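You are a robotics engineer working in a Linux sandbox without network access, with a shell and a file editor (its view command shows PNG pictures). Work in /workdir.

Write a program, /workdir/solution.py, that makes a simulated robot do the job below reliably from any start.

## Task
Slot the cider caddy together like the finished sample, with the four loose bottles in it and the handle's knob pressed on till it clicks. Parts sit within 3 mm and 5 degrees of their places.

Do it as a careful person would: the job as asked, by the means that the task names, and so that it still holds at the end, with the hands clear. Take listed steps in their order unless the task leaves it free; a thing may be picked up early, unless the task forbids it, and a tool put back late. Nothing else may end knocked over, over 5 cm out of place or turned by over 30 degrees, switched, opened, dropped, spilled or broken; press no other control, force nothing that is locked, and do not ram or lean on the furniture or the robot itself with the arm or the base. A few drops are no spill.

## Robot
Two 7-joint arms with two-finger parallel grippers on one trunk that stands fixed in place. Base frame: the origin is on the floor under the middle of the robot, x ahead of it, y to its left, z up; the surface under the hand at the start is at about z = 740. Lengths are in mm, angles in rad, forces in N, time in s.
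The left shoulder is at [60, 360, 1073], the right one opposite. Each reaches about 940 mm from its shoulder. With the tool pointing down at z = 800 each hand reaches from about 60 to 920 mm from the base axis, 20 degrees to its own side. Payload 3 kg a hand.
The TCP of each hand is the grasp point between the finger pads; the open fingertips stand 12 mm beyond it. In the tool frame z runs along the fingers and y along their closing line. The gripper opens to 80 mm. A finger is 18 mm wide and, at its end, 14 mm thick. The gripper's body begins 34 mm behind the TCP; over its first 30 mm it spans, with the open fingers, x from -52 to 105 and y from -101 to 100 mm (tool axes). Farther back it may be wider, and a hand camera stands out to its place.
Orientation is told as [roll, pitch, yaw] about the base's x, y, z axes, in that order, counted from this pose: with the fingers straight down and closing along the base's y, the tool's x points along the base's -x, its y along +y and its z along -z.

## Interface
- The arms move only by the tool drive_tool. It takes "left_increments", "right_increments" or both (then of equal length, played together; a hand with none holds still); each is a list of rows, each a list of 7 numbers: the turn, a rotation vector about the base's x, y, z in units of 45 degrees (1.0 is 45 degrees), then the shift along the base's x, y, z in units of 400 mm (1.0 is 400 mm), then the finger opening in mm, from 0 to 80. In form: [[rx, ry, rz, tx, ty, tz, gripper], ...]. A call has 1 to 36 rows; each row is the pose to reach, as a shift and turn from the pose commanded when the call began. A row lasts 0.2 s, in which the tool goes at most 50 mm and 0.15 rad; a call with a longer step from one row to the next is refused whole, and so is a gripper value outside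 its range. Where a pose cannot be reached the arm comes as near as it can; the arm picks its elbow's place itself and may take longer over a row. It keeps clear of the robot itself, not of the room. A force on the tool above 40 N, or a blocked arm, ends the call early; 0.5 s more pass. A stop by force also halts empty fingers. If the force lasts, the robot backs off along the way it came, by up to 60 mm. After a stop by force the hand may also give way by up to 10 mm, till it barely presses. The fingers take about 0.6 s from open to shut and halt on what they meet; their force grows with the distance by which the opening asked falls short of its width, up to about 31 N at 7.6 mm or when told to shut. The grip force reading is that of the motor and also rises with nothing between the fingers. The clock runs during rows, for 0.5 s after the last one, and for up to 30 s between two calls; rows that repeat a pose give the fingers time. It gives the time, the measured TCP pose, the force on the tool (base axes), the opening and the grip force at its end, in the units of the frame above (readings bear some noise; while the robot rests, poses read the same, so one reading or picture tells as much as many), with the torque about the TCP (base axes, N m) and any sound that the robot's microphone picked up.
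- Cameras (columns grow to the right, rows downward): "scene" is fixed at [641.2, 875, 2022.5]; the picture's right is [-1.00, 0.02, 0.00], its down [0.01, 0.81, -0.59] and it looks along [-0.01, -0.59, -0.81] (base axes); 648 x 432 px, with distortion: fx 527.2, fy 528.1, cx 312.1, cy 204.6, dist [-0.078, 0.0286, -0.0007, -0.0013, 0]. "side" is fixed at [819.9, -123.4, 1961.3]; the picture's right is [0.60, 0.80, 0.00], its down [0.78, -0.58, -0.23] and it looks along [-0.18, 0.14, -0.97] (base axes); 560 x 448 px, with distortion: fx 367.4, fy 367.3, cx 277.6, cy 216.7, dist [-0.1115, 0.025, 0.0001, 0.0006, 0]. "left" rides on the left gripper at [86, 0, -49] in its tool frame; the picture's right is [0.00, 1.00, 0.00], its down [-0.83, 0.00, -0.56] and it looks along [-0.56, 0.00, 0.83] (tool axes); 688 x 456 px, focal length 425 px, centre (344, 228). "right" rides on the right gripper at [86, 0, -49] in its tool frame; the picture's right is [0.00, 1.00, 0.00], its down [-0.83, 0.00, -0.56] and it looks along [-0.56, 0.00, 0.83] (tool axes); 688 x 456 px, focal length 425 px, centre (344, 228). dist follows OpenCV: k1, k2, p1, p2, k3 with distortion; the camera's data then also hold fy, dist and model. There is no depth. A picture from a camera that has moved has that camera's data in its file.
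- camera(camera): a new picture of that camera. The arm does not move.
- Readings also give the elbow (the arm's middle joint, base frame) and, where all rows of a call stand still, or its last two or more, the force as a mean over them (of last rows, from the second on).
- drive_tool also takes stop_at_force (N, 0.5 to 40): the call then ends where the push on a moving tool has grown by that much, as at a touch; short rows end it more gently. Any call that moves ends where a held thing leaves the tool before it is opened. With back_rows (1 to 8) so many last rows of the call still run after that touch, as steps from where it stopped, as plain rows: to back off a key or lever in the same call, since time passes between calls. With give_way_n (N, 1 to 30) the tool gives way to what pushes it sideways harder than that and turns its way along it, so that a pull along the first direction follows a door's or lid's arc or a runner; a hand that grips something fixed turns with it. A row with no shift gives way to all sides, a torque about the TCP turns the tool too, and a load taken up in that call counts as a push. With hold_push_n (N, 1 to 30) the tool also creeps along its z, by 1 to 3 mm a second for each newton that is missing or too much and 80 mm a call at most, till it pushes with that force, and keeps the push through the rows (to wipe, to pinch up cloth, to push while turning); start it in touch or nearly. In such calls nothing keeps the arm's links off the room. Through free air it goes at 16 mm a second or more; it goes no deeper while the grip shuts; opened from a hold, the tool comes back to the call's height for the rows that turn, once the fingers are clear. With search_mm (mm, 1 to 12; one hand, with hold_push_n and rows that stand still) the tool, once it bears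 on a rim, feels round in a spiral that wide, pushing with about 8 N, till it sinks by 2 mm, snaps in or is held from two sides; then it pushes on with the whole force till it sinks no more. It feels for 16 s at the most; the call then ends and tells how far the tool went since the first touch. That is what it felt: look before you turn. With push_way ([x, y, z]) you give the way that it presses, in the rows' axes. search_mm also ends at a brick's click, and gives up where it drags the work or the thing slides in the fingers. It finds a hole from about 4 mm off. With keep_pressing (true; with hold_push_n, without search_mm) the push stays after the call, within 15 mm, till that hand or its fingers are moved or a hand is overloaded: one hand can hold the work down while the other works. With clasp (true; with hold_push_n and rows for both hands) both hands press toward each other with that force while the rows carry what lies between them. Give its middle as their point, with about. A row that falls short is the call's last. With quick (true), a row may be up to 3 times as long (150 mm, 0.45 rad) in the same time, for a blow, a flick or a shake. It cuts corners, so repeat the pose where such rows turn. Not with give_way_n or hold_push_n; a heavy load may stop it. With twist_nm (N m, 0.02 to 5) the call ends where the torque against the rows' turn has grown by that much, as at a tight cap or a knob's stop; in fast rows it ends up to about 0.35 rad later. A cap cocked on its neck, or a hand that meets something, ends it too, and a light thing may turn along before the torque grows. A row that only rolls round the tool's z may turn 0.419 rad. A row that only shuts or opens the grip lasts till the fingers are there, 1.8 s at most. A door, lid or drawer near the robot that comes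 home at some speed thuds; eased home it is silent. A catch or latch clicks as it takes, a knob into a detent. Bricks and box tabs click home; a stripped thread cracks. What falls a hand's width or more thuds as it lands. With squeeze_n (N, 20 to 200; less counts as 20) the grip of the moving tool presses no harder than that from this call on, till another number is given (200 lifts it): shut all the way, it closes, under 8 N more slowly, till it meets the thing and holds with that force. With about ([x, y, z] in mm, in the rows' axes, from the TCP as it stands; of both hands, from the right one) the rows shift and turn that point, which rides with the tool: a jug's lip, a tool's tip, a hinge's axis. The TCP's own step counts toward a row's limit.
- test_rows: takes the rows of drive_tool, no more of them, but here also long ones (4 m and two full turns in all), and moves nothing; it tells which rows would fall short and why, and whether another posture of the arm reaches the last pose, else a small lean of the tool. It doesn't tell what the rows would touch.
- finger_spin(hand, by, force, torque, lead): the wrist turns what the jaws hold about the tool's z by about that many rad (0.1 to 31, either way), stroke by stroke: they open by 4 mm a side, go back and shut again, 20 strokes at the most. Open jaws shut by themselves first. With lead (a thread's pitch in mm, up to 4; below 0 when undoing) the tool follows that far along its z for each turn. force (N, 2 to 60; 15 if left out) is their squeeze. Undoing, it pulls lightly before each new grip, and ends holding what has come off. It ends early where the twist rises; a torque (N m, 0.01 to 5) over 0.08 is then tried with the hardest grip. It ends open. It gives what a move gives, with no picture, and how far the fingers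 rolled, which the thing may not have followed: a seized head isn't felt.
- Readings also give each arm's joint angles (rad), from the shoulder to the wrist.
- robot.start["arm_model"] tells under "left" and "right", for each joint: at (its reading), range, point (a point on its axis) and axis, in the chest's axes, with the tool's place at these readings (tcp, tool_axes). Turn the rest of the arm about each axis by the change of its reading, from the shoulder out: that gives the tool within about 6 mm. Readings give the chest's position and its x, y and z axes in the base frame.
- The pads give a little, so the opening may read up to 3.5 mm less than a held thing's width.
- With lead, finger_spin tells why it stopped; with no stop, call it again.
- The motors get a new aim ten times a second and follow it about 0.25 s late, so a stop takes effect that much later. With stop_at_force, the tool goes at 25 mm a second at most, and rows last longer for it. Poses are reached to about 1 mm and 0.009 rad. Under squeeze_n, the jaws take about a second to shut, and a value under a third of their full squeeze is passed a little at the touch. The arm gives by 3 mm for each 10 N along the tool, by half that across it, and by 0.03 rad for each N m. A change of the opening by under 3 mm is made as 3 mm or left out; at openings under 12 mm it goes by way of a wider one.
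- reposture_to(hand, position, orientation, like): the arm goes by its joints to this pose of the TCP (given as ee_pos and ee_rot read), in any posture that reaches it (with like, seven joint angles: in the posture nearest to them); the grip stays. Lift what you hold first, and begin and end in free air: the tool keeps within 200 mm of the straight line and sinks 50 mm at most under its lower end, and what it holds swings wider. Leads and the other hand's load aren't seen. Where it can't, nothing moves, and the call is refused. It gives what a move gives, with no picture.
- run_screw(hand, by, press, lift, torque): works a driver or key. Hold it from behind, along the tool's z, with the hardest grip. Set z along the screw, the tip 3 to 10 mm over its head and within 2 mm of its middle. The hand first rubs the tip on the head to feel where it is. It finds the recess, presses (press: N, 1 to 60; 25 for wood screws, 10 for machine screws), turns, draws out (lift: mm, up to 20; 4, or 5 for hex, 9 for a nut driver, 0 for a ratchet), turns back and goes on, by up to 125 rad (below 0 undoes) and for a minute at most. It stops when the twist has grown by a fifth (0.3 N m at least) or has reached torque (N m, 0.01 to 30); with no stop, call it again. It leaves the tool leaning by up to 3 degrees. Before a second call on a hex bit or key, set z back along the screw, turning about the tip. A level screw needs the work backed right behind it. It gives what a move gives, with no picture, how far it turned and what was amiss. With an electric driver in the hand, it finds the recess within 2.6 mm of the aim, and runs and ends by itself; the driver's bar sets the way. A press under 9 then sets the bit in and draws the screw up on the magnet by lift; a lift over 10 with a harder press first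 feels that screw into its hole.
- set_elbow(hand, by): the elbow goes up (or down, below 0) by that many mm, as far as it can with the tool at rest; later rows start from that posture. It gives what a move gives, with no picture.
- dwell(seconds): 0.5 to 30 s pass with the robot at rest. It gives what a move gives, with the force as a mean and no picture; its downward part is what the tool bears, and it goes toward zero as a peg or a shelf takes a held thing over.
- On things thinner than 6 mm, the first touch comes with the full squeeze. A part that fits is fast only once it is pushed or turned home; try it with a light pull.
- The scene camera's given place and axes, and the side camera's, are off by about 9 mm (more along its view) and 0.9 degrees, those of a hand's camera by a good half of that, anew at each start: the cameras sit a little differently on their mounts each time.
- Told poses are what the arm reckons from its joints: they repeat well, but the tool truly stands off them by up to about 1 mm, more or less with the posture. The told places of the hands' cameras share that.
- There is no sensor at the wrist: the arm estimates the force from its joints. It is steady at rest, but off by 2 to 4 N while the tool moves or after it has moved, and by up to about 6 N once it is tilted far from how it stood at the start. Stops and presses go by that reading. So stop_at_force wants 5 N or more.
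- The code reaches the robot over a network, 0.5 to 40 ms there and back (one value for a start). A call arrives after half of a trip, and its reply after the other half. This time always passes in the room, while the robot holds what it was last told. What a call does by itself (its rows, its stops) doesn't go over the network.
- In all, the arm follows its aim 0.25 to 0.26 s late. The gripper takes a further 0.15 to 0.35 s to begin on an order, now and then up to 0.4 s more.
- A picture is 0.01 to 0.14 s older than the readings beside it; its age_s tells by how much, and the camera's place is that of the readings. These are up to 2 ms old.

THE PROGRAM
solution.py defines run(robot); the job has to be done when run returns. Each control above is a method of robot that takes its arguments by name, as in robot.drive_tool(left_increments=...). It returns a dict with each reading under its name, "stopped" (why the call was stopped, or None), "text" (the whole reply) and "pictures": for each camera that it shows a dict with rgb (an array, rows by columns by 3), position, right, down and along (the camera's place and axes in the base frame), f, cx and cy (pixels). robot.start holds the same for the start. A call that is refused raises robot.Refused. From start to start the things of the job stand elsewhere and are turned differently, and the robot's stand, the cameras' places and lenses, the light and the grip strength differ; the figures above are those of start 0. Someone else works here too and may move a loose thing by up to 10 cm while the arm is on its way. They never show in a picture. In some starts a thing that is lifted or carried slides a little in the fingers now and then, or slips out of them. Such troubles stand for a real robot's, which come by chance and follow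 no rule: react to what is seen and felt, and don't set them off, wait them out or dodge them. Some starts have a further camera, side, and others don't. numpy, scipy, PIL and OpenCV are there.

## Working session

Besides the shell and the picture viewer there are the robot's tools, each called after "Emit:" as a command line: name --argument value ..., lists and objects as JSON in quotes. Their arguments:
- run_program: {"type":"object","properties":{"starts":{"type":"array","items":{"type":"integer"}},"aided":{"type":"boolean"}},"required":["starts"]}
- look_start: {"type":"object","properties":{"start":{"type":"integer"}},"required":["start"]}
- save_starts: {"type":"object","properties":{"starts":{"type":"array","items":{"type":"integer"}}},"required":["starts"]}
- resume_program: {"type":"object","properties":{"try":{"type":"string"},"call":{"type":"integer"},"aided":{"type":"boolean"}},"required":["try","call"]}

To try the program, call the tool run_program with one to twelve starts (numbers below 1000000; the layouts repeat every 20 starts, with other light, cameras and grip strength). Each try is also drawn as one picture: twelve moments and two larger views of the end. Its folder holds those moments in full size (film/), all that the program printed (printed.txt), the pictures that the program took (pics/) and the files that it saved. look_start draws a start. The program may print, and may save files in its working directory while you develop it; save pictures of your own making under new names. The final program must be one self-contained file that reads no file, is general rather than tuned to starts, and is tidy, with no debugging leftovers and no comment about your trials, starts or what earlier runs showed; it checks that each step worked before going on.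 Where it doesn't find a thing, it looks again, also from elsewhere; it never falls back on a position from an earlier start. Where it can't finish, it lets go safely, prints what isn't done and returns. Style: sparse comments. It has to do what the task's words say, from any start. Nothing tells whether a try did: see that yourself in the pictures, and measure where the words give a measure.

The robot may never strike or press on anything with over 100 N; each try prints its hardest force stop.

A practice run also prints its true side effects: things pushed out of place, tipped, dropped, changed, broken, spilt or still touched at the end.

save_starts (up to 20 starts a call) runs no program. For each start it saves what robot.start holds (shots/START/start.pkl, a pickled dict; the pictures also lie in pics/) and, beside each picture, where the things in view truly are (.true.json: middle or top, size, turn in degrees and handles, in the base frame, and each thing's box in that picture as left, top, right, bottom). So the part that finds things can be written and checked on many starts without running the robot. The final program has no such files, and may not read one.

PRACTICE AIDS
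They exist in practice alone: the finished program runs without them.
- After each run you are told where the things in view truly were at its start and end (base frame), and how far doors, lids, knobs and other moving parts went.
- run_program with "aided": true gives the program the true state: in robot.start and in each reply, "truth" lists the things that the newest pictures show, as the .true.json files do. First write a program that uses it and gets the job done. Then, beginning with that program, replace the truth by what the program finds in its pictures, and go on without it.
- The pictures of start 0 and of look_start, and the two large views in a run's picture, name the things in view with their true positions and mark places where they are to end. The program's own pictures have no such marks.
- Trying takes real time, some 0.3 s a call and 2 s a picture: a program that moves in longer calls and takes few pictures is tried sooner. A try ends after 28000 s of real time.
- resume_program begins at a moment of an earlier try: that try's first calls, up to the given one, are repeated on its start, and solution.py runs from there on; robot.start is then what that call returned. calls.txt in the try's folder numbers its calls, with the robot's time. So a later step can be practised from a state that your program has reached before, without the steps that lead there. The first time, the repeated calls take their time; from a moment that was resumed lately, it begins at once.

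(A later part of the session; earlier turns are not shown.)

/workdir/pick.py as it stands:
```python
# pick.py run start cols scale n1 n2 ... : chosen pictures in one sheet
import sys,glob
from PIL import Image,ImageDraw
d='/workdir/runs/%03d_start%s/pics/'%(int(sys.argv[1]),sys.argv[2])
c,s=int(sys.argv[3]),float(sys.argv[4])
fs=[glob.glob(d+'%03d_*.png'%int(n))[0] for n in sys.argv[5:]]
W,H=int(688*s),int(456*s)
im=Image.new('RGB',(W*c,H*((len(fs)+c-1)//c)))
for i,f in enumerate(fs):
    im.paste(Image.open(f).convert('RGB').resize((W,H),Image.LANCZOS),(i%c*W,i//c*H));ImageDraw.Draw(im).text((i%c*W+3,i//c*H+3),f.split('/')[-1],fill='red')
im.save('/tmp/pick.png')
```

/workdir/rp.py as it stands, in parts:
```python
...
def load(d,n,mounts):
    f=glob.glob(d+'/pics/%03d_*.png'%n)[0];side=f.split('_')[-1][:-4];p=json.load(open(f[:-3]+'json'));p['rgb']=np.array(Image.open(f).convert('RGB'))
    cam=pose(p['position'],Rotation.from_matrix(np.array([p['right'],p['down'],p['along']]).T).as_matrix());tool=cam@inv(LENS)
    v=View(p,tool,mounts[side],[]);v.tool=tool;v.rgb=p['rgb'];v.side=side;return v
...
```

```bash
cd /workdir && sed -n 830,1330p solution.py
```

```text
class Slipped(Lost):
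    def __init__(self, thing):
        super().__init__(thing, "slipped out of the fingers")


def hand_pose(p, yaw=0.0, pitch=0.0, pad=0.0):
    """Fingers down at p, turned by yaw and then tipped so that they point ahead by pitch."""
    return at(*p, yaw) @ spin(Y, -pitch) @ pose(R=DOWN) @ at(z=-pad)


def viewpoint(target, yaw, elevation, distance):
    T = hand_pose((0, 0, 0), yaw, 55.8 - elevation)
    return shifted(T, np.asarray(target) - apply(T @ LENS, Z * distance))


def yaw_of(T):
    """The turn about the vertical, apart from any lean."""
    R = T[:3, :3] @ DOWN
    return np.degrees(np.arctan2(R[1, 0] - R[0, 1], R[0, 0] + R[1, 1]))


def between(a, b, limit=40.0):
    """The gap between two things, looked at no farther than limit."""
    if norm(a.middle - b.middle) - a.shape.radius - b.shape.radius > limit:
        return limit
    for one, other in ((a, b), (b, a)):
        points = apply(inv(other.T) @ one.T, one.shape.hull)
        points = points[np.all((points > other.shape.low - limit) & (points < other.shape.high + limit), 1)]
        if len(points):
            limit = min(limit, other.shape.distance(points).min())
        if limit <= 0:
            break
    return limit


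class Chain:
    """An arm's kinematics; the robot leans toward the posture EASY, each joint by its WEIGHT."""
    EASY, WEIGHT = np.array([-0.6, 0, 0, 2.0, -0.4, 1.4, 0.15]), np.array([1.4, 0, 1.7, 0.3, 1.1, 0.3, 0.8])
    BALLS = np.array([90, 90, 80, 68, 62, 62, 62, 54, 56])

    def __init__(self, model, chest, sign):
        self.sign = sign
        self.zero, self.range = np.array(model["at"]), np.array(model["range"])
        self.points, self.axes = apply(chest, model["point"]), unit(np.array(model["axis"]) @ chest[:3, :3].T)
        self.tool = chest @ pose(model["tcp"], np.array(model["tool_axes"]).T)
        self.shoulder = self.points[0]
        self.K = np.array([np.cross(np.eye(3), axis) for axis in self.axes])

    def forward(self, q):
        R, t = np.tile(np.eye(3), (len(q), 1, 1)), np.zeros((len(q), 3))
        points, axes = [], []
        for K, point, axis, angle in zip(self.K, self.points, self.axes, (q - self.zero).T):
            points.append(R @ point + t)
            axes.append(R @ axis)
            R = R @ (np.eye(3) + np.sin(angle)[:, None, None] * K + (1 - np.cos(angle))[:, None, None] * (K @ K))
            t = points[-1] - R @ point
        return R @ self.tool[:3, :3], R @ self.tool[:3, 3] + t, np.stack(points, 1), np.stack(axes, 1)

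    def bearing(self, T):
        wrist = apply(T, -207 * Z) - self.shoulder
        return np.degrees(np.arctan2(wrist[1], wrist[0]))

    def twist(self, T):
        """The hand's yaw, counted so that it stays within the last joint's range."""
        middle = self.bearing(T) - 45 * self.sign
        return middle + wrap(yaw_of(T) - middle)

    def solve(self, poses):
        """Elbow-up joint angles for each pose, and how awkward they are (inf: out of reach)."""
        poses = np.array(poses)
        q = np.array([[-self.sign * rad(self.bearing(T)), 0.3, 0, 1.8, 0, 1.0, self.sign * rad(self.twist(T) - self.bearing(T))]
                      for T in poses])
        for pull in [1e-3] * 18 + [0] * 2:
            R, p, points, axes = self.forward(q)
            error = np.c_[(poses[:, :3, 3] - p) / 300, Rotation.from_matrix(poses[:, :3, :3] @ R.transpose(0, 2, 1)).as_rotvec()]
            J = np.concatenate([np.cross(axes, p[:, None] - points) / 300, axes], 2)
            H = J @ J.transpose(0, 2, 1) + np.diag(self.WEIGHT + 0.7) * 1e-3
            b = J @ error[..., None] - (pull * self.WEIGHT * (q - self.EASY))[..., None]
            step = np.linalg.solve(H, b)[..., 0]
            q += step * np.minimum(1, 0.5 / np.maximum(np.abs(step).max(1, keepdims=True), 1e-9))
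            q[:, 3] = np.maximum(q[:, 3], 0.6)
        spare = np.minimum(q - self.range[:, 0], self.range[:, 1] - q).min(1)
        awkward = 2 * ramp(spare, 0.7, 0.1) + 2 * ramp(q[:, 3], 1.3, 0.8) + 2 * ramp(q[:, 5], 0.45, 0) + ramp(np.abs(q[:, 4]), 1.2, 2.4)
        return q, np.where((norm(error, axis=1) < 0.01) & (spare > 0.1) & (q[:, 3] > 0.78), awkward, np.inf)

    def links(self, q):
        """Centres of the BALLS that cover the forearm, its side plate and the wrist."""
        R, p, points, axes = (part[0] for part in self.forward(q[None]))
        forearm, inward = np.linspace(points[3], points[4], 6), -self.sign * axes[5]
        return np.r_[forearm, [points[4] + 76 * inward, forearm[3:5].mean(0) + 72 * inward, p - 225 * R[:, 2]]]


class Arm:
    def __init__(self, robot, side, things):
        self.robot, self.side, self.things = robot, side, things
        self.sign = 1 if side == "left" else -1
        start = robot.start
        self.chain = Chain(start["arm_model"][side], pose(start["chest position"], np.array(start["chest axes"]).T), self.sign)
        self.mount, self.other = Mount(), None
        self.held = self.hold = self.first_hold = self.grasp = None
        self.opening, self.trail = 80.0, []
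        self.read(start)
        self.aim = self.T
        self.home = hand_pose((290, 610 * self.sign, 1130))

    def read(self, reply):
        if self.side + "_ee_pos" in reply:
            self.T = pose(reply[self.side + "_ee_pos"], Rotation.from_euler("xyz", reply[self.side + "_ee_rot"]).as_matrix() @ DOWN)
            self.force, self.width = np.array(reply[self.side + "_force"]), reply[self.side + "_width"]
            self.q = np.array(reply[self.side + "_joint angles"])
            if self.held:
                self.held.T = self.T @ self.hold

    def call(self, control, **arguments):
        try:
            reply = getattr(self.robot, control)(**arguments)
        except self.robot.Refused as refusal:
            raise Trouble(f"the robot refused a move: {refusal}")
        for arm in (self, self.other):
            arm.read(reply)
        for arm in (self, self.other):
            if arm.held and (arm.width < arm.grasp.width - 6 or f"({arm.side} hand): the held thing left" in reply["text"]):
                thing, arm.held = arm.held, None
                self.aim, self.other.aim = self.T, self.other.T
                raise Slipped(thing)
        return reply

    def rows(self, poses):
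        rows, last = [], np.zeros(3)
        for T in poses:
            v = turn_of(T[:3, :3] @ self.aim[:3, :3].T)
            last = min(v, v - 2 * np.pi * unit(v), key=lambda w: norm(w - last))
            rows.append([*(last / (np.pi / 4)).tolist(), *((T - self.aim)[:3, 3] / 400).tolist(), float(self.opening)])
        return rows

    def drive(self, poses, **options):
        """Plays poses as rows; returns the last reply."""
        while True:
            count = next((k for k, T in enumerate(poses[:36]) if gap(self.aim, T)[1] > 150), 36)
            reply = self.call("drive_tool", **{self.side + "_increments": self.rows(poses[:count])}, **options)
            self.aim, poses = trued(poses[:count][-1]), poses[count:]
            if reply["stopped"] or gap(self.aim, self.T)[0] > 12:
                self.aim, poses = self.T, []
            if not poses:
                return reply

    def drive_both(self, mine, theirs):
        goals = {self: mine, self.other: theirs}
        reply = self.call("drive_tool", **{arm.side + "_increments": arm.rows([T] * 3) for arm, T in goals.items()})
        for arm, T in goals.items():
            arm.aim = arm.T if reply["stopped"] else T
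        return reply

    def line(self, A, B, mm, degrees):
        """Poses from A to B; the hand turns the way that its last joint allows."""
        yaws = [self.chain.twist(T) for T in (A, B)]
        if abs(wrap(yaws[1] - yaws[0])) < 20:
            yaws[1] = yaws[0] + wrap(yaws[1] - yaws[0])
        a, b = (pose(T[:3, 3], turn(-Z * rad(yaw)) @ T[:3, :3]) for T, yaw in zip((A, B), yaws))
        count = int(max(gap(a, b)[0] / mm, (gap(a, b)[1] + abs(yaws[1] - yaws[0])) / degrees)) + 1
        shares = np.arange(1, count + 1) / count
        steps = [blend(a, b, s) for s in shares]
        return [pose(T[:3, 3], turn(Z * rad(np.interp(s, (0, 1), yaws))) @ T[:3, :3]) for T, s in zip(steps, shares)]

    def paced(self, waypoints, speed):
        """Rows through the waypoints at speed (mm a row), easing in and out of each."""
        picks = []
        for A, B in zip((self.aim, *waypoints), waypoints):
            fine, k, stride = self.line(A, B, speed / 8, min(speed / 5, 8.0) / 8), -1, 0
            while k < len(fine) - 1:
                stride = max(1, min(8, stride + 2, (len(fine) - k) // 2))
                k += stride
                picks.append(fine[k])
        return picks

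    def move(self, *waypoints, speed=36.0, opening=None):
        self.opening = self.opening if opening is None else opening
        reply = self.drive(self.paced(waypoints, speed))
        if not reply["stopped"] and 3 < gap(self.T, waypoints[-1])[0] < 12:
            reply = self.drive([self.aim] * 3)
        off = gap(self.T, waypoints[-1])
        if reply["stopped"] or off[0] > 8 or off[1] > 3:
            self.aim = self.T
            raise Trouble(f"the {self.side} arm was stopped: {reply['stopped'] or 'out of reach'}")
        self.aim = blend(self.aim, self.T, 0.25)

    def settle(self, T):
        self.move(T, speed=12)
        for _ in range(2):
            shift, degrees = gap(self.T, T)
            if shift < 0.5 and degrees < 0.3:
                break
            self.drive([pose(self.aim[:3, 3] + (T - self.T)[:3, 3], T[:3, :3] @ self.T[:3, :3].T @ self.aim[:3, :3])])

    def feel(self, by, force=6.0, speed=4.0):
        """Goes straight on till something pushes back; returns whether it did."""
        count = int(norm(by) / speed) + 1
        return bool(self.drive([shifted(self.aim, by * k / count) for k in range(1, count + 1)], stop_at_force=force)["stopped"])

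    def grip(self, opening):
        self.opening = opening
        self.drive([self.aim] * 2)

    def take(self, thing, hold, grasp):
        self.held, self.grasp = thing, grasp
        self.hold = self.first_hold = trued(hold)
        thing.T = self.T @ hold

    def release(self):
        self.held = None
        self.grip(self.grasp.release)

    def snap(self):
        picture = self.robot.camera(camera=self.side)["pictures"][self.side]
        return View(picture, self.T, self.mount, fingers(BLIND, self.T, self.width) + self.other.body()[:3])

    def body(self, T=None, width=None, load=None):
        """The hand, and what it holds (load: shape and its pose in the tool frame), as things."""
        T, width = self.T if T is None else T, self.width if width is None else width
        if load is None and self.held:
            load = self.held.shape, self.hold
        return [Thing(PALM, T)] + fingers(FINGER, T, width) + ([Thing(load[0], T @ load[1])] if load else [])

    def room(self, T, things, width=None, load=None, q=None, limit=30.0):
        """The least gap between the arm at T and the things or the table."""
        for part in self.body(T, width, load):
            limit = min(limit, part.lowest - TABLE)
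            for thing in things:
                limit = between(part, thing, limit)
                if limit <= 0:
                    return limit
        if q is not None:
            balls = self.chain.links(q)
            near = [t for t in things if (norm(balls - t.middle, axis=1) - Chain.BALLS).min() < t.shape.radius + limit]
            limit = min(limit, *((gaps - Chain.BALLS).min() for gaps in [balls[:, 2] - TABLE] + [t.distance(balls) for t in near]))
        return limit

    def apart(self, T, q, width=None, load=None, their=None):
        """The least gap between the arm at T and the other arm, as it stands or at their (pose, joint angles)."""
        their_T, their_q = their or (self.other.T, self.other.q)
        mine, theirs = self.body(T, width, load), self.other.body(their_T)
        my_balls, their_balls = self.chain.links(q), self.other.chain.links(their_q)
        gaps = [(norm(my_balls[:, None] - their_balls, axis=2) - Chain.BALLS[:, None] - Chain.BALLS).min()]
        gaps += [(part.distance(balls) - Chain.BALLS).min() for parts, balls in ((mine, their_balls), (theirs, my_balls)) for part in parts]
        return min(gaps + [between(a, b, 60) for a in mine for b in theirs])

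    def obstacles(self, but=()):
        return [t for t in self.things if t not in (self.held, self.other.held, *but)]

    def reaches(self, poses):
        """Asks the robot whether the arm can follow these poses from where it stands."""
        picks = np.unique(np.linspace(0, len(poses) - 1, 30).round().astype(int))
        try:
            reply = self.robot.test_rows(**{self.side + "_increments": self.rows([poses[k] for k in picks])})
        except self.robot.Refused:
            return True
        return "fall short" not in reply["text"]

    def stepping_stones(self, goal):
        """Poses by way of which the hand may get from where it is to the goal."""
        stones, heights = list(self.trail), (820, 860, 900, 940, 980, 1020, 1060, 1120, 1190)[0 if self.held else 2:]
        for end in (self.T, goal):
            inward = unit((self.chain.shoulder - end[:3, 3]) * [1, 1, 0])
            for T in (end, end @ at(z=-70)):
                stones += [T] + [shifted(T, Z * (z - T[2, 3])) for z in heights if z > T[2, 3] + 20]
            stones += [hand_pose(end[:3, 3] * [1, 1, 0] + inward * by + Z * z, self.chain.twist(end))
                       for by in (0, 120) for z in heights[::-2]]
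        first, last = (np.array([T[1, 3], self.chain.twist(T)]) for T in (self.T, goal))
        for share, x, z in itertools.product((0.25, 0.75), (420, 600), heights[::-2]):
            y, yaw = (1 - share) * first + share * last
            stones.append(hand_pose((x, y, z), yaw))
        return [T for T in stones if T is not self.T and T is not goal]

    def route(self, goal, width, narrow, margin):
        """Waypoints to the goal that keep a margin; narrow (mm) is how far from its ends the way may stay as tight as they are."""
        things = self.obstacles()
        nodes = [self.T, goal] + self.stepping_stones(goal)
        q, awkward = self.chain.solve(nodes)
        ends = [(T, self.room(T, things, width, q=joints), self.apart(T, joints, width)) for T, joints in zip(nodes[:2], q)]

        def clear(T, joints):
            extra = [0.11 * max(0, np.dot(gap(T, end), (1, 2.5)) - narrow) - 2 for end, _, _ in ends]
            room, apart = (min(wish, *(end[k] + e for end, e in zip(ends, extra))) for k, wish in ((1, margin), (2, 2 * margin)))
            return self.room(T, things, width, q=joints, limit=room + 1) >= room and self.apart(T, joints, width) >= apart

        def passable(A, B):
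            path = self.line(A, B, 18, 7)
            q, awkward = self.chain.solve(path)
            return np.isfinite(awkward[2 * (A is self.T):]).all() and all(clear(path[k], q[k]) for k in np.argsort([T[2, 3] for T in path]))

        if not np.isfinite(awkward[1]):
            return None
        nodes = nodes[:2] + [T for T, joints, a in zip(nodes[2:], q[2:], awkward[2:]) if np.isfinite(a) and clear(T, joints)]
        points, yaws = np.array([T[:3, 3] for T in nodes]), np.array([self.chain.twist(T) for T in nodes])
        leans = np.array([turn(-Z * rad(yaw)) @ T[:3, 2] for T, yaw in zip(nodes, yaws)])
        lowest = np.array([min(part.lowest for part in self.body(T, width)) for T in nodes]) - TABLE
        ways = points[:, None] - points
        cost = 60 + norm(ways, axis=2) + np.abs(yaws[:, None] - yaws) + 250 * norm(leans[:, None] - leans, axis=2)
        cost *= 1 + bool(self.held) * (lowest[:, None] + lowest) / 200
        checked, refusals = set(), 0
        for attempt in range(200):
            too_low = np.minimum(lowest[:, None], lowest) < max(2 * attempt - 120, 0 if self.held else 145)
            previous, chain = dijkstra(cost + 5 * norm(ways[..., :2], axis=2) * too_low, indices=0, return_predecessors=True)[1], [1]
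            while chain[0] > 0:
                chain.insert(0, previous[chain[0]])
            if chain[0] < 0:
                break
            legs = list(zip(chain, chain[1:]))
            for leg in legs:
                if leg not in checked and not passable(nodes[leg[0]], nodes[leg[1]]):
                    cost[leg] = np.inf
                    break
                checked.add(leg)
            else:
                if self.reaches([T for i, j in legs for T in self.line(nodes[i], nodes[j], 18, 7)]):
                    return [nodes[k] for k in chain[1:]]
                cost[max(legs, key=lambda leg: cost[leg])] = np.inf
                refusals += 1
                if refusals > 5:
                    break

    def strayed(self):
        return np.abs(self.q - self.chain.solve([self.T])[0][0]).max() > 0.7

    def raise_elbow(self):
        self.call("set_elbow", hand=self.side, by=150)
        self.aim = self.T

    def travel(self, goal, opening=None):
        """Goes to a pose in free air by a clear way."""
        width = self.width if self.held or opening is None else max(self.width, opening)
        remedies = [self.raise_elbow] + [self.park] * (goal is not self.home)
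        wishes = [(0, 22), (110, 22), (260, 22)] + [(110, 10)] * bool(self.held or goal is self.home)
        while not (route := next(filter(None, (self.route(goal, width, *wish) for wish in wishes)), None)):
            if not (remedies and self.strayed()):
                raise NoWay(f"no clear way for the {self.side} arm")
            remedies.pop(0)()
        self.trail = [self.T] + route[:-1]
        self.move(*route, speed=30 if self.held else 44, opening=opening)

    def park(self):
        if gap(self.T, self.home)[0] > 10:
            self.travel(self.home)
        if self.strayed():
            with suppress(Trouble):
                self.call("reposture_to", hand=self.side, position=self.home[:3, 3].tolist(), orientation=[0.0, 0.0, 0.0],
                          like=self.chain.solve([self.home])[0][0].tolist())
            self.aim = self.T


# ---------------------------------------------------------------- the table and what stands on it

ASSEMBLED = (
    [(FLOOR, at())] + [(END, at(s * END_X, 0, 0, 90)) for s in (1, -1)] + [(RAIL, at(0, s * RAIL_Y, RAIL_Z)) for s in (1, -1)]
    + [(LOWER, at(z=BOARD_TOP)), (UPPER, at(z=BOARD_TOP, yaw=90))] + [(PEG, at(s * PEG_X, 0, 3, 90)) for s in (1, -1)]
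    + [(BOTTLE, at(s * CELL, t * CELL, BOARD_TOP)) for s in (1, -1) for t in (1, -1)]
    + [(HANDLE, at(END_X + 22, 0, HOLE_Z) @ spin(Y, -90)), (KNOB, at(-END_X - 6.1, 0, HOLE_Z) @ spin(Y, -90))])
STOPS = [((560, 450), 0, 75, 480), ((660, 430), 60, 58, 500), ((820, 470), 0, 55, 520), ((760, 430), -70, 62, 500),
         ((900, 220), -25, 62, 470), ((820, 60), -15, 55, 520), ((560, 60), 0, 75, 480), ((620, 0), -90, 55, 500),
         ((500, 250), -165, 66, 480)]
MORE_STOPS = [((520, 480), 110, 65, 470), ((640, 560), 30, 70, 470), ((880, 420), 15, 70, 430), ((760, 250), 0, 80, 450),
              ((540, 250), -60, 70, 460)]
FIXED = spread(0.01, 0.01)
SLACK = spread(0.5, 0.05)


def racked(divider):
    return [(RACK, at()), (divider, at(0, -55, 8)), (RAIL, at(z=8)), (END, at(0, 55, 8))]


def merit(quality, things):
    """The share of these things' outlines that was found; thin evidence counts for less."""
    return sum(quality[t][0] * quality[t][1] for t in things) / (sum(quality[t][1] for t in things) + 12)


class Bench:
    def __init__(self, robot):
        self.things = []
        self.arms = self.left, self.right = Arm(robot, "left", self.things), Arm(robot, "right", self.things)
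        self.left.other, self.right.other = self.right, self.left
        self.sample, self.outline = [], None

    def loose(self, shape):
        return [t for t in self.things if t.shape is shape and t not in self.sample]

    def tour(self, stops):
        views = []
        for arm in self.arms:
            arm.other.park()
            for (x, y), yaw, elevation, distance in stops:
                try:
                    arm.travel(viewpoint((x, y * arm.sign, TABLE), yaw * arm.sign, elevation, distance), 80)
                except NoWay:
                    continue
                views.append(arm.snap())
            arm.park()
        return views

    def best_match(self, templates, views, area=ROOM, count=3, but=()):
        """Searches for the templates; returns (merit, things) of the likeliest place."""
        known = [t for t in self.things if t not in but]
        places = [(score, template, T) for template in templates for score, T in search(template, views, known, area, count)]
        places.sort(key=lambda place: -place[0])
        best = 0.0, 0.0, []
        for score, template, T in places[:count]:
            if score < places[0][0] - 0.2:
                break
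            for yaw in (0, 90) if template.parts[0][0] is PEG else (0,):
                things = [Thing(shape, T @ at(yaw=yaw) @ local) for shape, local in template.parts]
                seen = [t for t in things if len(things) < 5 or t.shape in (END, RAIL)]
                quality = fit({t: template.play for t in seen}, views, known + things, (12, 7, 4, 2), [(things, T, RESTING)])
                if not any(a.shape is b.shape and norm(a.middle - b.middle) < 20 for a in things for b in known):
                    best = max(best, (merit(quality, seen) + score, merit(quality, seen), things), key=lambda b: b[0])
        return best[1:]

    def calibrate(self, views, reaches):
        things = [t for shape in (FLOOR, END, RAIL, HOLDER) for t in self.loose(shape)]
        free = {t: RESTING if t.shape in (FLOOR, HOLDER) else spread(3, 2, 0.5) for t in things}
        return fit(free, views, self.things, reaches, mounts=[arm.mount for arm in self.arms], slack={v: SLACK for v in views})

    def find_floor(self, views):
        """Finds the floor while the cameras' mounts are still unknown; returns how well it shows, and it."""
        for _, T in search(Template([(FLOOR, at())], lowest=20), views, []):
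            self.things.append(Thing(FLOOR, T))
            quality, floor = self.calibrate(views, (18, 12, 8, 5, 3, 2)), self.things.pop()
            if merit(quality, [floor]) > 0.5:
                return merit(quality, [floor]), [floor]
            for arm in self.arms:
                arm.mount.T = np.eye(4)
        return 0.0, []

    def survey(self):
        """Finds every part, and learns from them how the two cameras sit."""
        for arm in self.arms:
            arm.move(shifted(arm.T, Z * max(0, 1100 - arm.T[2, 3])))
        views, spare = self.tour(STOPS), [STOPS, MORE_STOPS]
        wanted = [("floor", None), ("sample", [Template(ASSEMBLED, lowest=40)])]
        wanted += [("rack", [Template(racked(divider), 360, 16, spread(1, 1.5, 0.3))]) for divider in (LOWER, UPPER)]
        wanted += [("peg holder", [Template([(HOLDER, at())], lowest=12)]),
                   ("handle", [Template([(REST, at()), (HANDLE, at(93.5, 0, 24) @ spin(Y, -90))], 360, 18, spread(2, 1, 2))])]
        wanted += [(shape.name, [standing(shape)]) for shape in (BOTTLE,) * 4 + (PEG, PEG, KNOB)]
        for name, templates in wanted:
            while True:
                share, things = self.best_match(templates, views) if templates else self.find_floor(views)
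                if share > 0.4 or not spare:
                    break
                views += self.tour(spare.pop())
            if share < 0.3:
                raise Trouble(f"the {name} was not found")
            self.things += things
            self.sample += things * (name == "sample")
        self.sort_dividers(views)
        self.outline = table_outline(views, self.things)
        for arm in self.arms:
            close = []
            for _ in range(3):
                close.append(self.glance(arm, self.loose(FLOOR), 230, unlike=close))
            views += close
            arm.park()
        self.calibrate(views, (4, 2, 2))

    def sort_dividers(self, views):
        """Tells the two dividers apart by where their slots open."""
        pair = self.loose(LOWER) + self.loose(UPPER)
        shares = []
        for divider in pair:
            trials = [Thing(shape, divider.T) for shape in (LOWER, UPPER)]
            others = [t for t in self.things if t is not divider]
            lower, upper = (fit({t: spread(1, 1)}, views, others, (2,))[t][0] for t in trials)
            shares.append(lower - upper)
        for divider, shape in zip(pair if shares[0] > shares[1] else pair[::-1], (LOWER, UPPER)):
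            divider.shape = shape

    def outlooks(self, arm, focus, distance, facing=None, unlike=(), keep_off=()):
        """Tool poses from which this arm's camera shows the things in focus well, the best first."""
        points = np.concatenate([apply(t.T, t.shape.hull[::max(1, len(t.shape.hull) // 24)]) for t in focus])
        target = (points.min(0) + points.max(0)) / 2
        poses = [viewpoint(target, yaw, elevation, distance * farther)
                 for yaw in range(-180, 180, 20) for elevation in (32, 46, 60, 76) for farther in (1, 1.3, 1.7)]
        q, cost = arm.chain.solve(poses)
        for k, T in enumerate(poses):
            eye = T @ LENS
            cost[k] += 1.5 * (norm(eye[:3, 3] - target) / distance - 1)
            cost[k] += gap(arm.T, T)[0] / 1000 + abs(arm.chain.twist(T) - arm.chain.twist(arm.T)) / 300
            cost[k] += sum(4 * ramp(eye[:3, 2] @ view.T[:3, 2], 0.4, 1) for view in unlike)
            cost[k] += 0 if facing is None else 2.5 * (1 - abs(eye[:3, 2] @ facing))
        things = [t for t in self.things if t is not arm.held]
        others = [t for t in things if t not in focus] + arm.other.body()[:3]
        good = []
        for k in np.argsort(cost)[:np.isfinite(cost).sum()]:
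            if len(good) > 2 and cost[k] > sorted(good)[2][0]:
                break
            eye = Eye(poses[k], arm.mount, fingers(BLIND, poses[k], 80))
            seen = np.mean(eye.inside(eye.project(points), 10) & (eye.first(points, others + eye.hands, 3)[0] < 0))
            if len(good) > 2 and cost[k] + 6 * (1 - seen) > sorted(good)[2][0]:
                continue
            if (seen > 0.3 and arm.room(poses[k], things, 80, q=q[k], limit=36) > 35 and arm.apart(poses[k], q[k], 80) > 50
                    and all(arm.apart(poses[k], q[k], 80, their=state) > 50 for state in keep_off)):
                good.append((cost[k] + 6 * (1 - seen), k))
        return [poses[k] for _, k in sorted(good)]
```

```bash
cd /workdir && awk '$2>600 && $2<800' runs/031_start110/calls.txt | tr '\n' ';' | sed 's/ s / /g; s/drive_tool/d/g; s/test_rows/t/g; s/camera/CAM/g'; echo; ls runs/031_start110/pics | grep json | tr '\n' ' ' | cut -c1-600; cat runs/031_start110/pics/100_*.json; cat er.py; ls *.py
```

```text
368 602.3 d;369 604.2 d;370 604.5 t;371 611.4 d;372 611.4 CAM;373 613.2 d;374 613.2 CAM;375 614.7 d;376 615.5 d;377 616.2 d;378 617.9 d;379 619.7 d;380 621.8 d;381 627.1 t;382 634.6 d;383 642.1 d;384 642.8 CAM;385 642.8 CAM;386 645.5 d;387 646.2 t;388 651.9 d;389 654.2 d;390 654.9 t;391 660.8 d;392 664.2 d;393 664.4 CAM;394 664.4 CAM;395 666.0 d;396 666.7 d;397 669.0 d;398 670.1 d;399 672.4 d;400 672.4 CAM;401 672.5 CAM;402 675.2 d;403 681.1 d;404 681.3 t;405 686.8 d;406 688.1 d;407 694.2 reposture_to;408 694.5 t;409 696.8 d;410 696.8 CAM;411 697.0 t;412 702.6 d;413 702.6 CAM;414 702.8 t;415 706.1 d;416 706.1 CAM;417 706.5 t;418 712.0 d;419 715.9 d;420 715.9 CAM;421 719.1 t;422 722.6 d;423 722.6 CAM;424 722.9 t;425 728.4 d;426 728.4 CAM;427 735.1 t;428 740.4 d;429 746.3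 d;430 746.3 CAM;431 748.1 d;432 748.1 CAM;433 749.7 d;434 750.4 d;435 751.1 d;436 752.8 d;437 754.1 d;438 756.2 d;439 757.7 t;440 765.1 d;441 770.2 d;442 770.4 CAM;443 770.5 CAM;444 772.0 d;445 772.8 d;446 774.9 d;447 776.0 d;448 778.5 d;449 778.5 CAM;450 778.5 CAM;451 779.4 t;452 785.1 d;453 785.1 CAM;454 786.9 d;455 786.9 CAM;456 788.5 d;457 789.2 d;458 789.9 d;459 791.6 d;460 792.9 d;461 795.0 d;462 795.7 t;
000_left.json 000_right.json 000_scene.json 000_side.json 008_left.json 012_left.json 015_left.json 019_left.json 022_left.json 026_left.json 029_left.json 033_left.json 036_left.json 043_right.json 047_right.json 050_right.json 054_right.json 057_right.json 061_right.json 064_right.json 068_right.json 071_right.json 080_left.json 084_left.json 088_left.json 097_right.json 100_right.json 104_right.json 113_left.json 115_left.json 127_left.json 128_right.json 133_left.json 134_right.json 140_right.json 142_right.json 154_right.json 155_left.json 163_right.json 164_left.json 171_left.json 173_le
{"position": [695.6, -267.4, 875.7], "right": [-0.9854, -0.1702, 0.0036], "down": [-0.0868, 0.5204, 0.8495], "along": [-0.1464, 0.8368, -0.5275], "f": 424.6, "cx": 344.0, "cy": 228.0, "age_s": 0.048}def run(robot):
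    job = restore(robot,STATE); job.clicked=bool(job.seats[-1].thing)
    try:
        job.build()
    except (Trouble, Stuck) as reason:
        print(f"Cannot go on: {reason}.")
    job.withdraw()
    job.report()
chk.py
dev.py
e1.py
e2.py
e3.py
e4.py
e5.py
e6.py
ek.py
er.py
ev.py
exp.py
exp_base.py
final_027.py
final_030.py
gp.py
gp2.py
hooks.py
lay.py
mkfinal.py
mkres.py
mkworlds.py
mock.py
mont.py
p.py
pick.py
q.py
q2.py
rect.py
rp.py
rp2.py
rp3.py
rw.py
sheet.py
solution.py
t.py
t1.py
t2.py
t2b.py
t2c.py
t3.py
t4.py
t5.py
t6.py
t7.py
t8.py
t9.py
tb.py
tb2.py
tb3.py
tc.py
td.py
te.py
tf.py
tl.py
tq.py
tq2.py
tr.py
ts.py
wa.py
wb.py
wv.py
x1.py
x2.py
x3.py
x4.py
x5.py
```

View /workdir/runs/031_start110/film/07_719s.png

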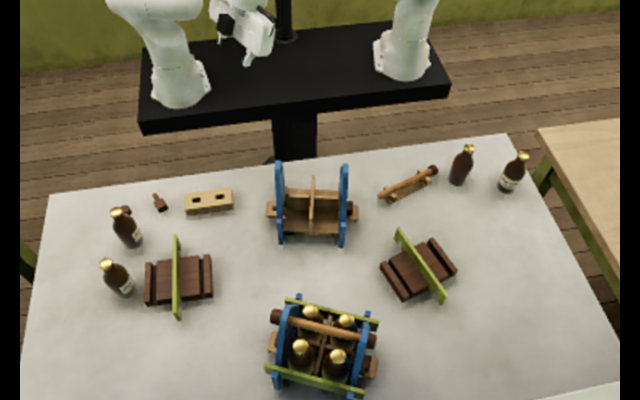

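```bash
cd /workdir && ls runs/031_start110/pics | grep png | awk -F_ '$1>=365 && $1<=450' | tr '\n' ' '; for n in 372 374 384 385 393 394 400 401 410; do cat runs/031_start110/pics/${n}_*.json | cut -c1-170; echo " $n"; done; python3 pick.py 31 110 3 0.6 372 374 384 385 393 394 400 401 410 413 416 420
```

```text
368_left.png 369_right.png 374_left.png 375_right.png 378_left.png 379_right.png 385_right.png 387_right.png 399_right.png 400_left.png 405_right.png 406_left.png 413_right.png 415_right.png 425_right.png 426_left.png 435_right.png 436_left.png 442_right.png 443_left.png  372
{"position": [615.0, 153.9, 776.9], "right": [0.9919, -0.1265, 0.0005], "down": [-0.0386, -0.3, 0.9531], "along": [-0.1204, -0.9456, -0.3025], "f": 424.6, "cx": 344.0, "c
 374
 384
{"position": [556.4, -400.9, 935.5], "right": [-0.9406, -0.3395, 0.0012], "down": [-0.3381, 0.9359, -0.0984], "along": [0.0322, -0.0929, -0.9951], "f": 424.6, "cx": 344.0
 385
 393
 394
{"position": [709.3, 112.6, 1041.1], "right": [0.003, -1.0, 0.0076], "down": [-0.7186, 0.0032, 0.6954], "along": [-0.6954, -0.0076, -0.7186], "f": 424.6, "cx": 344.0, "cy
 400
 401
 410cat: 'runs/031_start110/pics/372_*.json': No such file or directory
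cat: 'runs/031_start110/pics/384_*.json': No such file or directory
cat: 'runs/031_start110/pics/393_*.json': No such file or directory
cat: 'runs/031_start110/pics/394_*.json': No such file or directory
cat: 'runs/031_start110/pics/401_*.json': No such file or directory
cat: 'runs/031_start110/pics/410_*.json': No such file or directory
Traceback (most recent call last):
  File "/workdir/pick.py", line 6, in <module>
    fs=[glob.glob(d+'%03d_*.png'%int(n))[0] for n in sys.argv[5:]]
        ~~~~~~~~~~~~~~~~~~~~~~~~~~~~~~~~^^^
IndexError: list index out of range
```

View /tmp/pick.png

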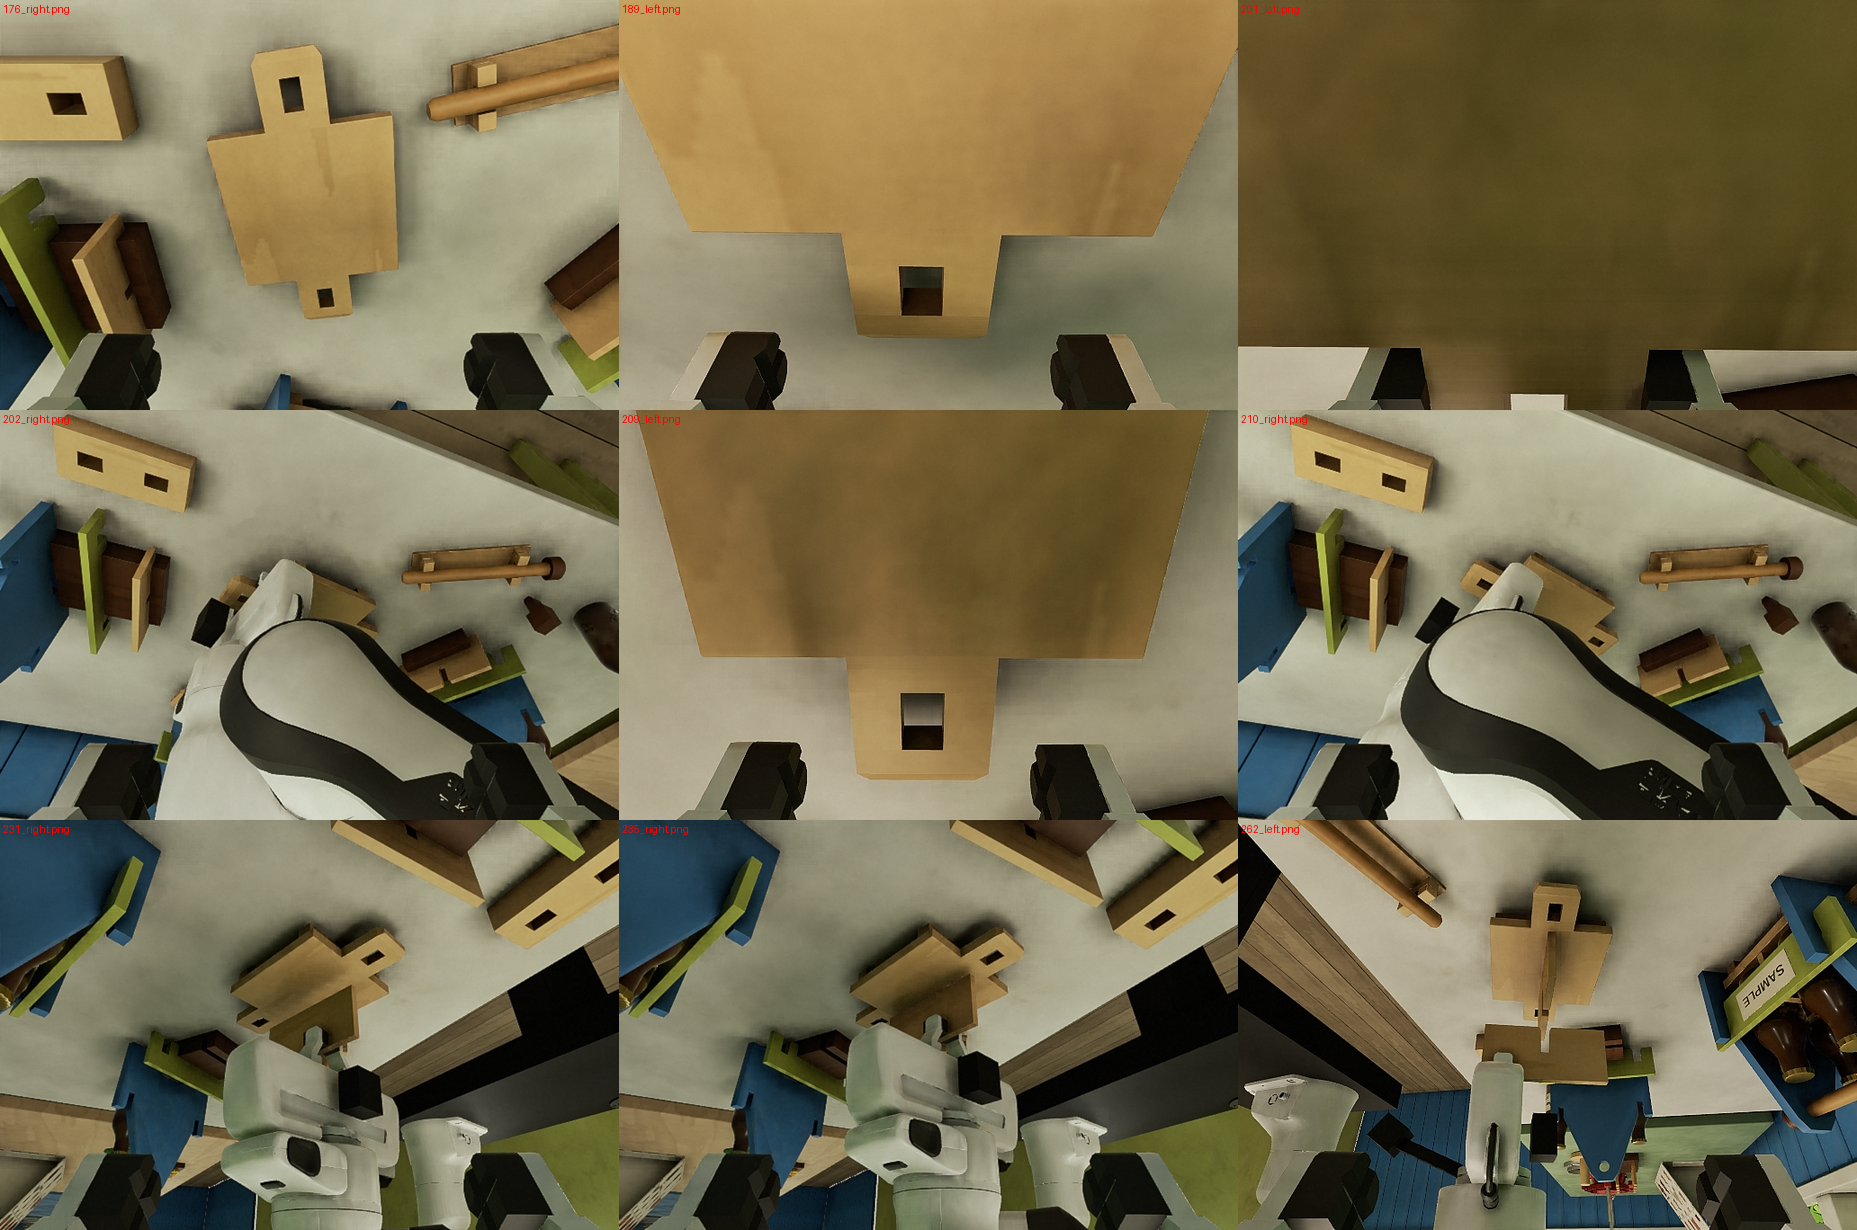

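```bash
cd /workdir && python3 - <<'EOF'
import glob,json,os
d='runs/031_start110/'
cams=[l.split() for l in open(d+'calls.txt') if 'camera' in l]
pics=sorted(f for f in glob.glob(d+'pics/*.png') if not os.path.basename(f).startswith('000'))
print(len(cams),len(pics))
for c,p in zip(cams,pics):
    if 365<int(c[0])<455:
        j=json.load(open(p[:-3]+'json'));print(c[0],c[1],os.path.basename(p),j['position'],j['along'])
EOF
```

```text
232 232
366 593.9 406_left.png [709.3, 112.8, 1041.0] [-0.6954, -0.0075, -0.7185]
372 611.4 413_right.png [374.4, 112.2, 918.3] [0.4821, -0.0104, -0.8761]
374 613.2 415_right.png [405.1, 111.2, 903.7] [0.4832, -0.0027, -0.8754]
384 642.8 425_right.png [574.6, -158.1, 930.4] [0.0607, 0.4807, -0.8748]
385 642.8 426_left.png [203.6, 610.1, 1177.6] [0.5664, 0.0043, -0.8241]
393 664.4 435_right.png [468.5, -421.3, 911.8] [0.1778, 0.0932, -0.9796]
394 664.4 436_left.png [203.6, 610.1, 1177.6] [0.5664, 0.0043, -0.8241]
400 672.4 442_right.png [468.7, -421.2, 924.4] [0.1711, 0.0881, -0.9813]
401 672.5 443_left.png [203.6, 610.1, 1177.6] [0.5664, 0.0043, -0.8241]
410 696.8 453_right.png [368.0, -428.5, 1174.1] [0.2412, -0.0071, -0.9705]
413 702.6 456_right.png [607.8, -693.3, 1016.2] [-0.4224, 0.7333, -0.5327]
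416 706.1 459_right.png [742.0, -323.9, 1015.7] [-0.7994, -0.2862, -0.5282]
420 715.9 463_right.png [256.1, -85.0, 1073.8] [0.4236, -0.7326, -0.5328]
423 722.6 467_right.png [419.7, -394.8, 1003.1] [0.229, -0.0849, -0.9697]
426 728.4 470_right.png [528.3, -702.0, 931.1] [-0.1419, 0.8339, -0.5335]
430 746.3 474_right.png [468.6, -423.6, 907.4] [0.091, 0.0409, -0.995]
432 748.1 476_right.png [489.4, -414.1, 881.0] [0.0913, 0.041, -0.995]
442 770.4 487_right.png [439.0, -466.1, 875.5] [-0.0452, -0.0965, -0.9943]
443 770.5 488_left.png [203.6, 610.1, 1177.6] [0.5664, 0.0043, -0.8241]
449 778.5 494_right.png [437.7, -466.1, 890.2] [-0.0342, -0.0894, -0.9955]
450 778.5 495_left.png [203.7, 610.1, 1177.6] [0.5664, 0.0042, -0.8241]
453 785.1 498_right.png [391.3, -568.3, 831.7] [0.3681, 0.7912, -0.4885]
```

```bash
cd /workdir && python3 pick.py 31 110 3 0.7 413 415 425 435 442 453 456 463 474
```

```text
(no output)
```

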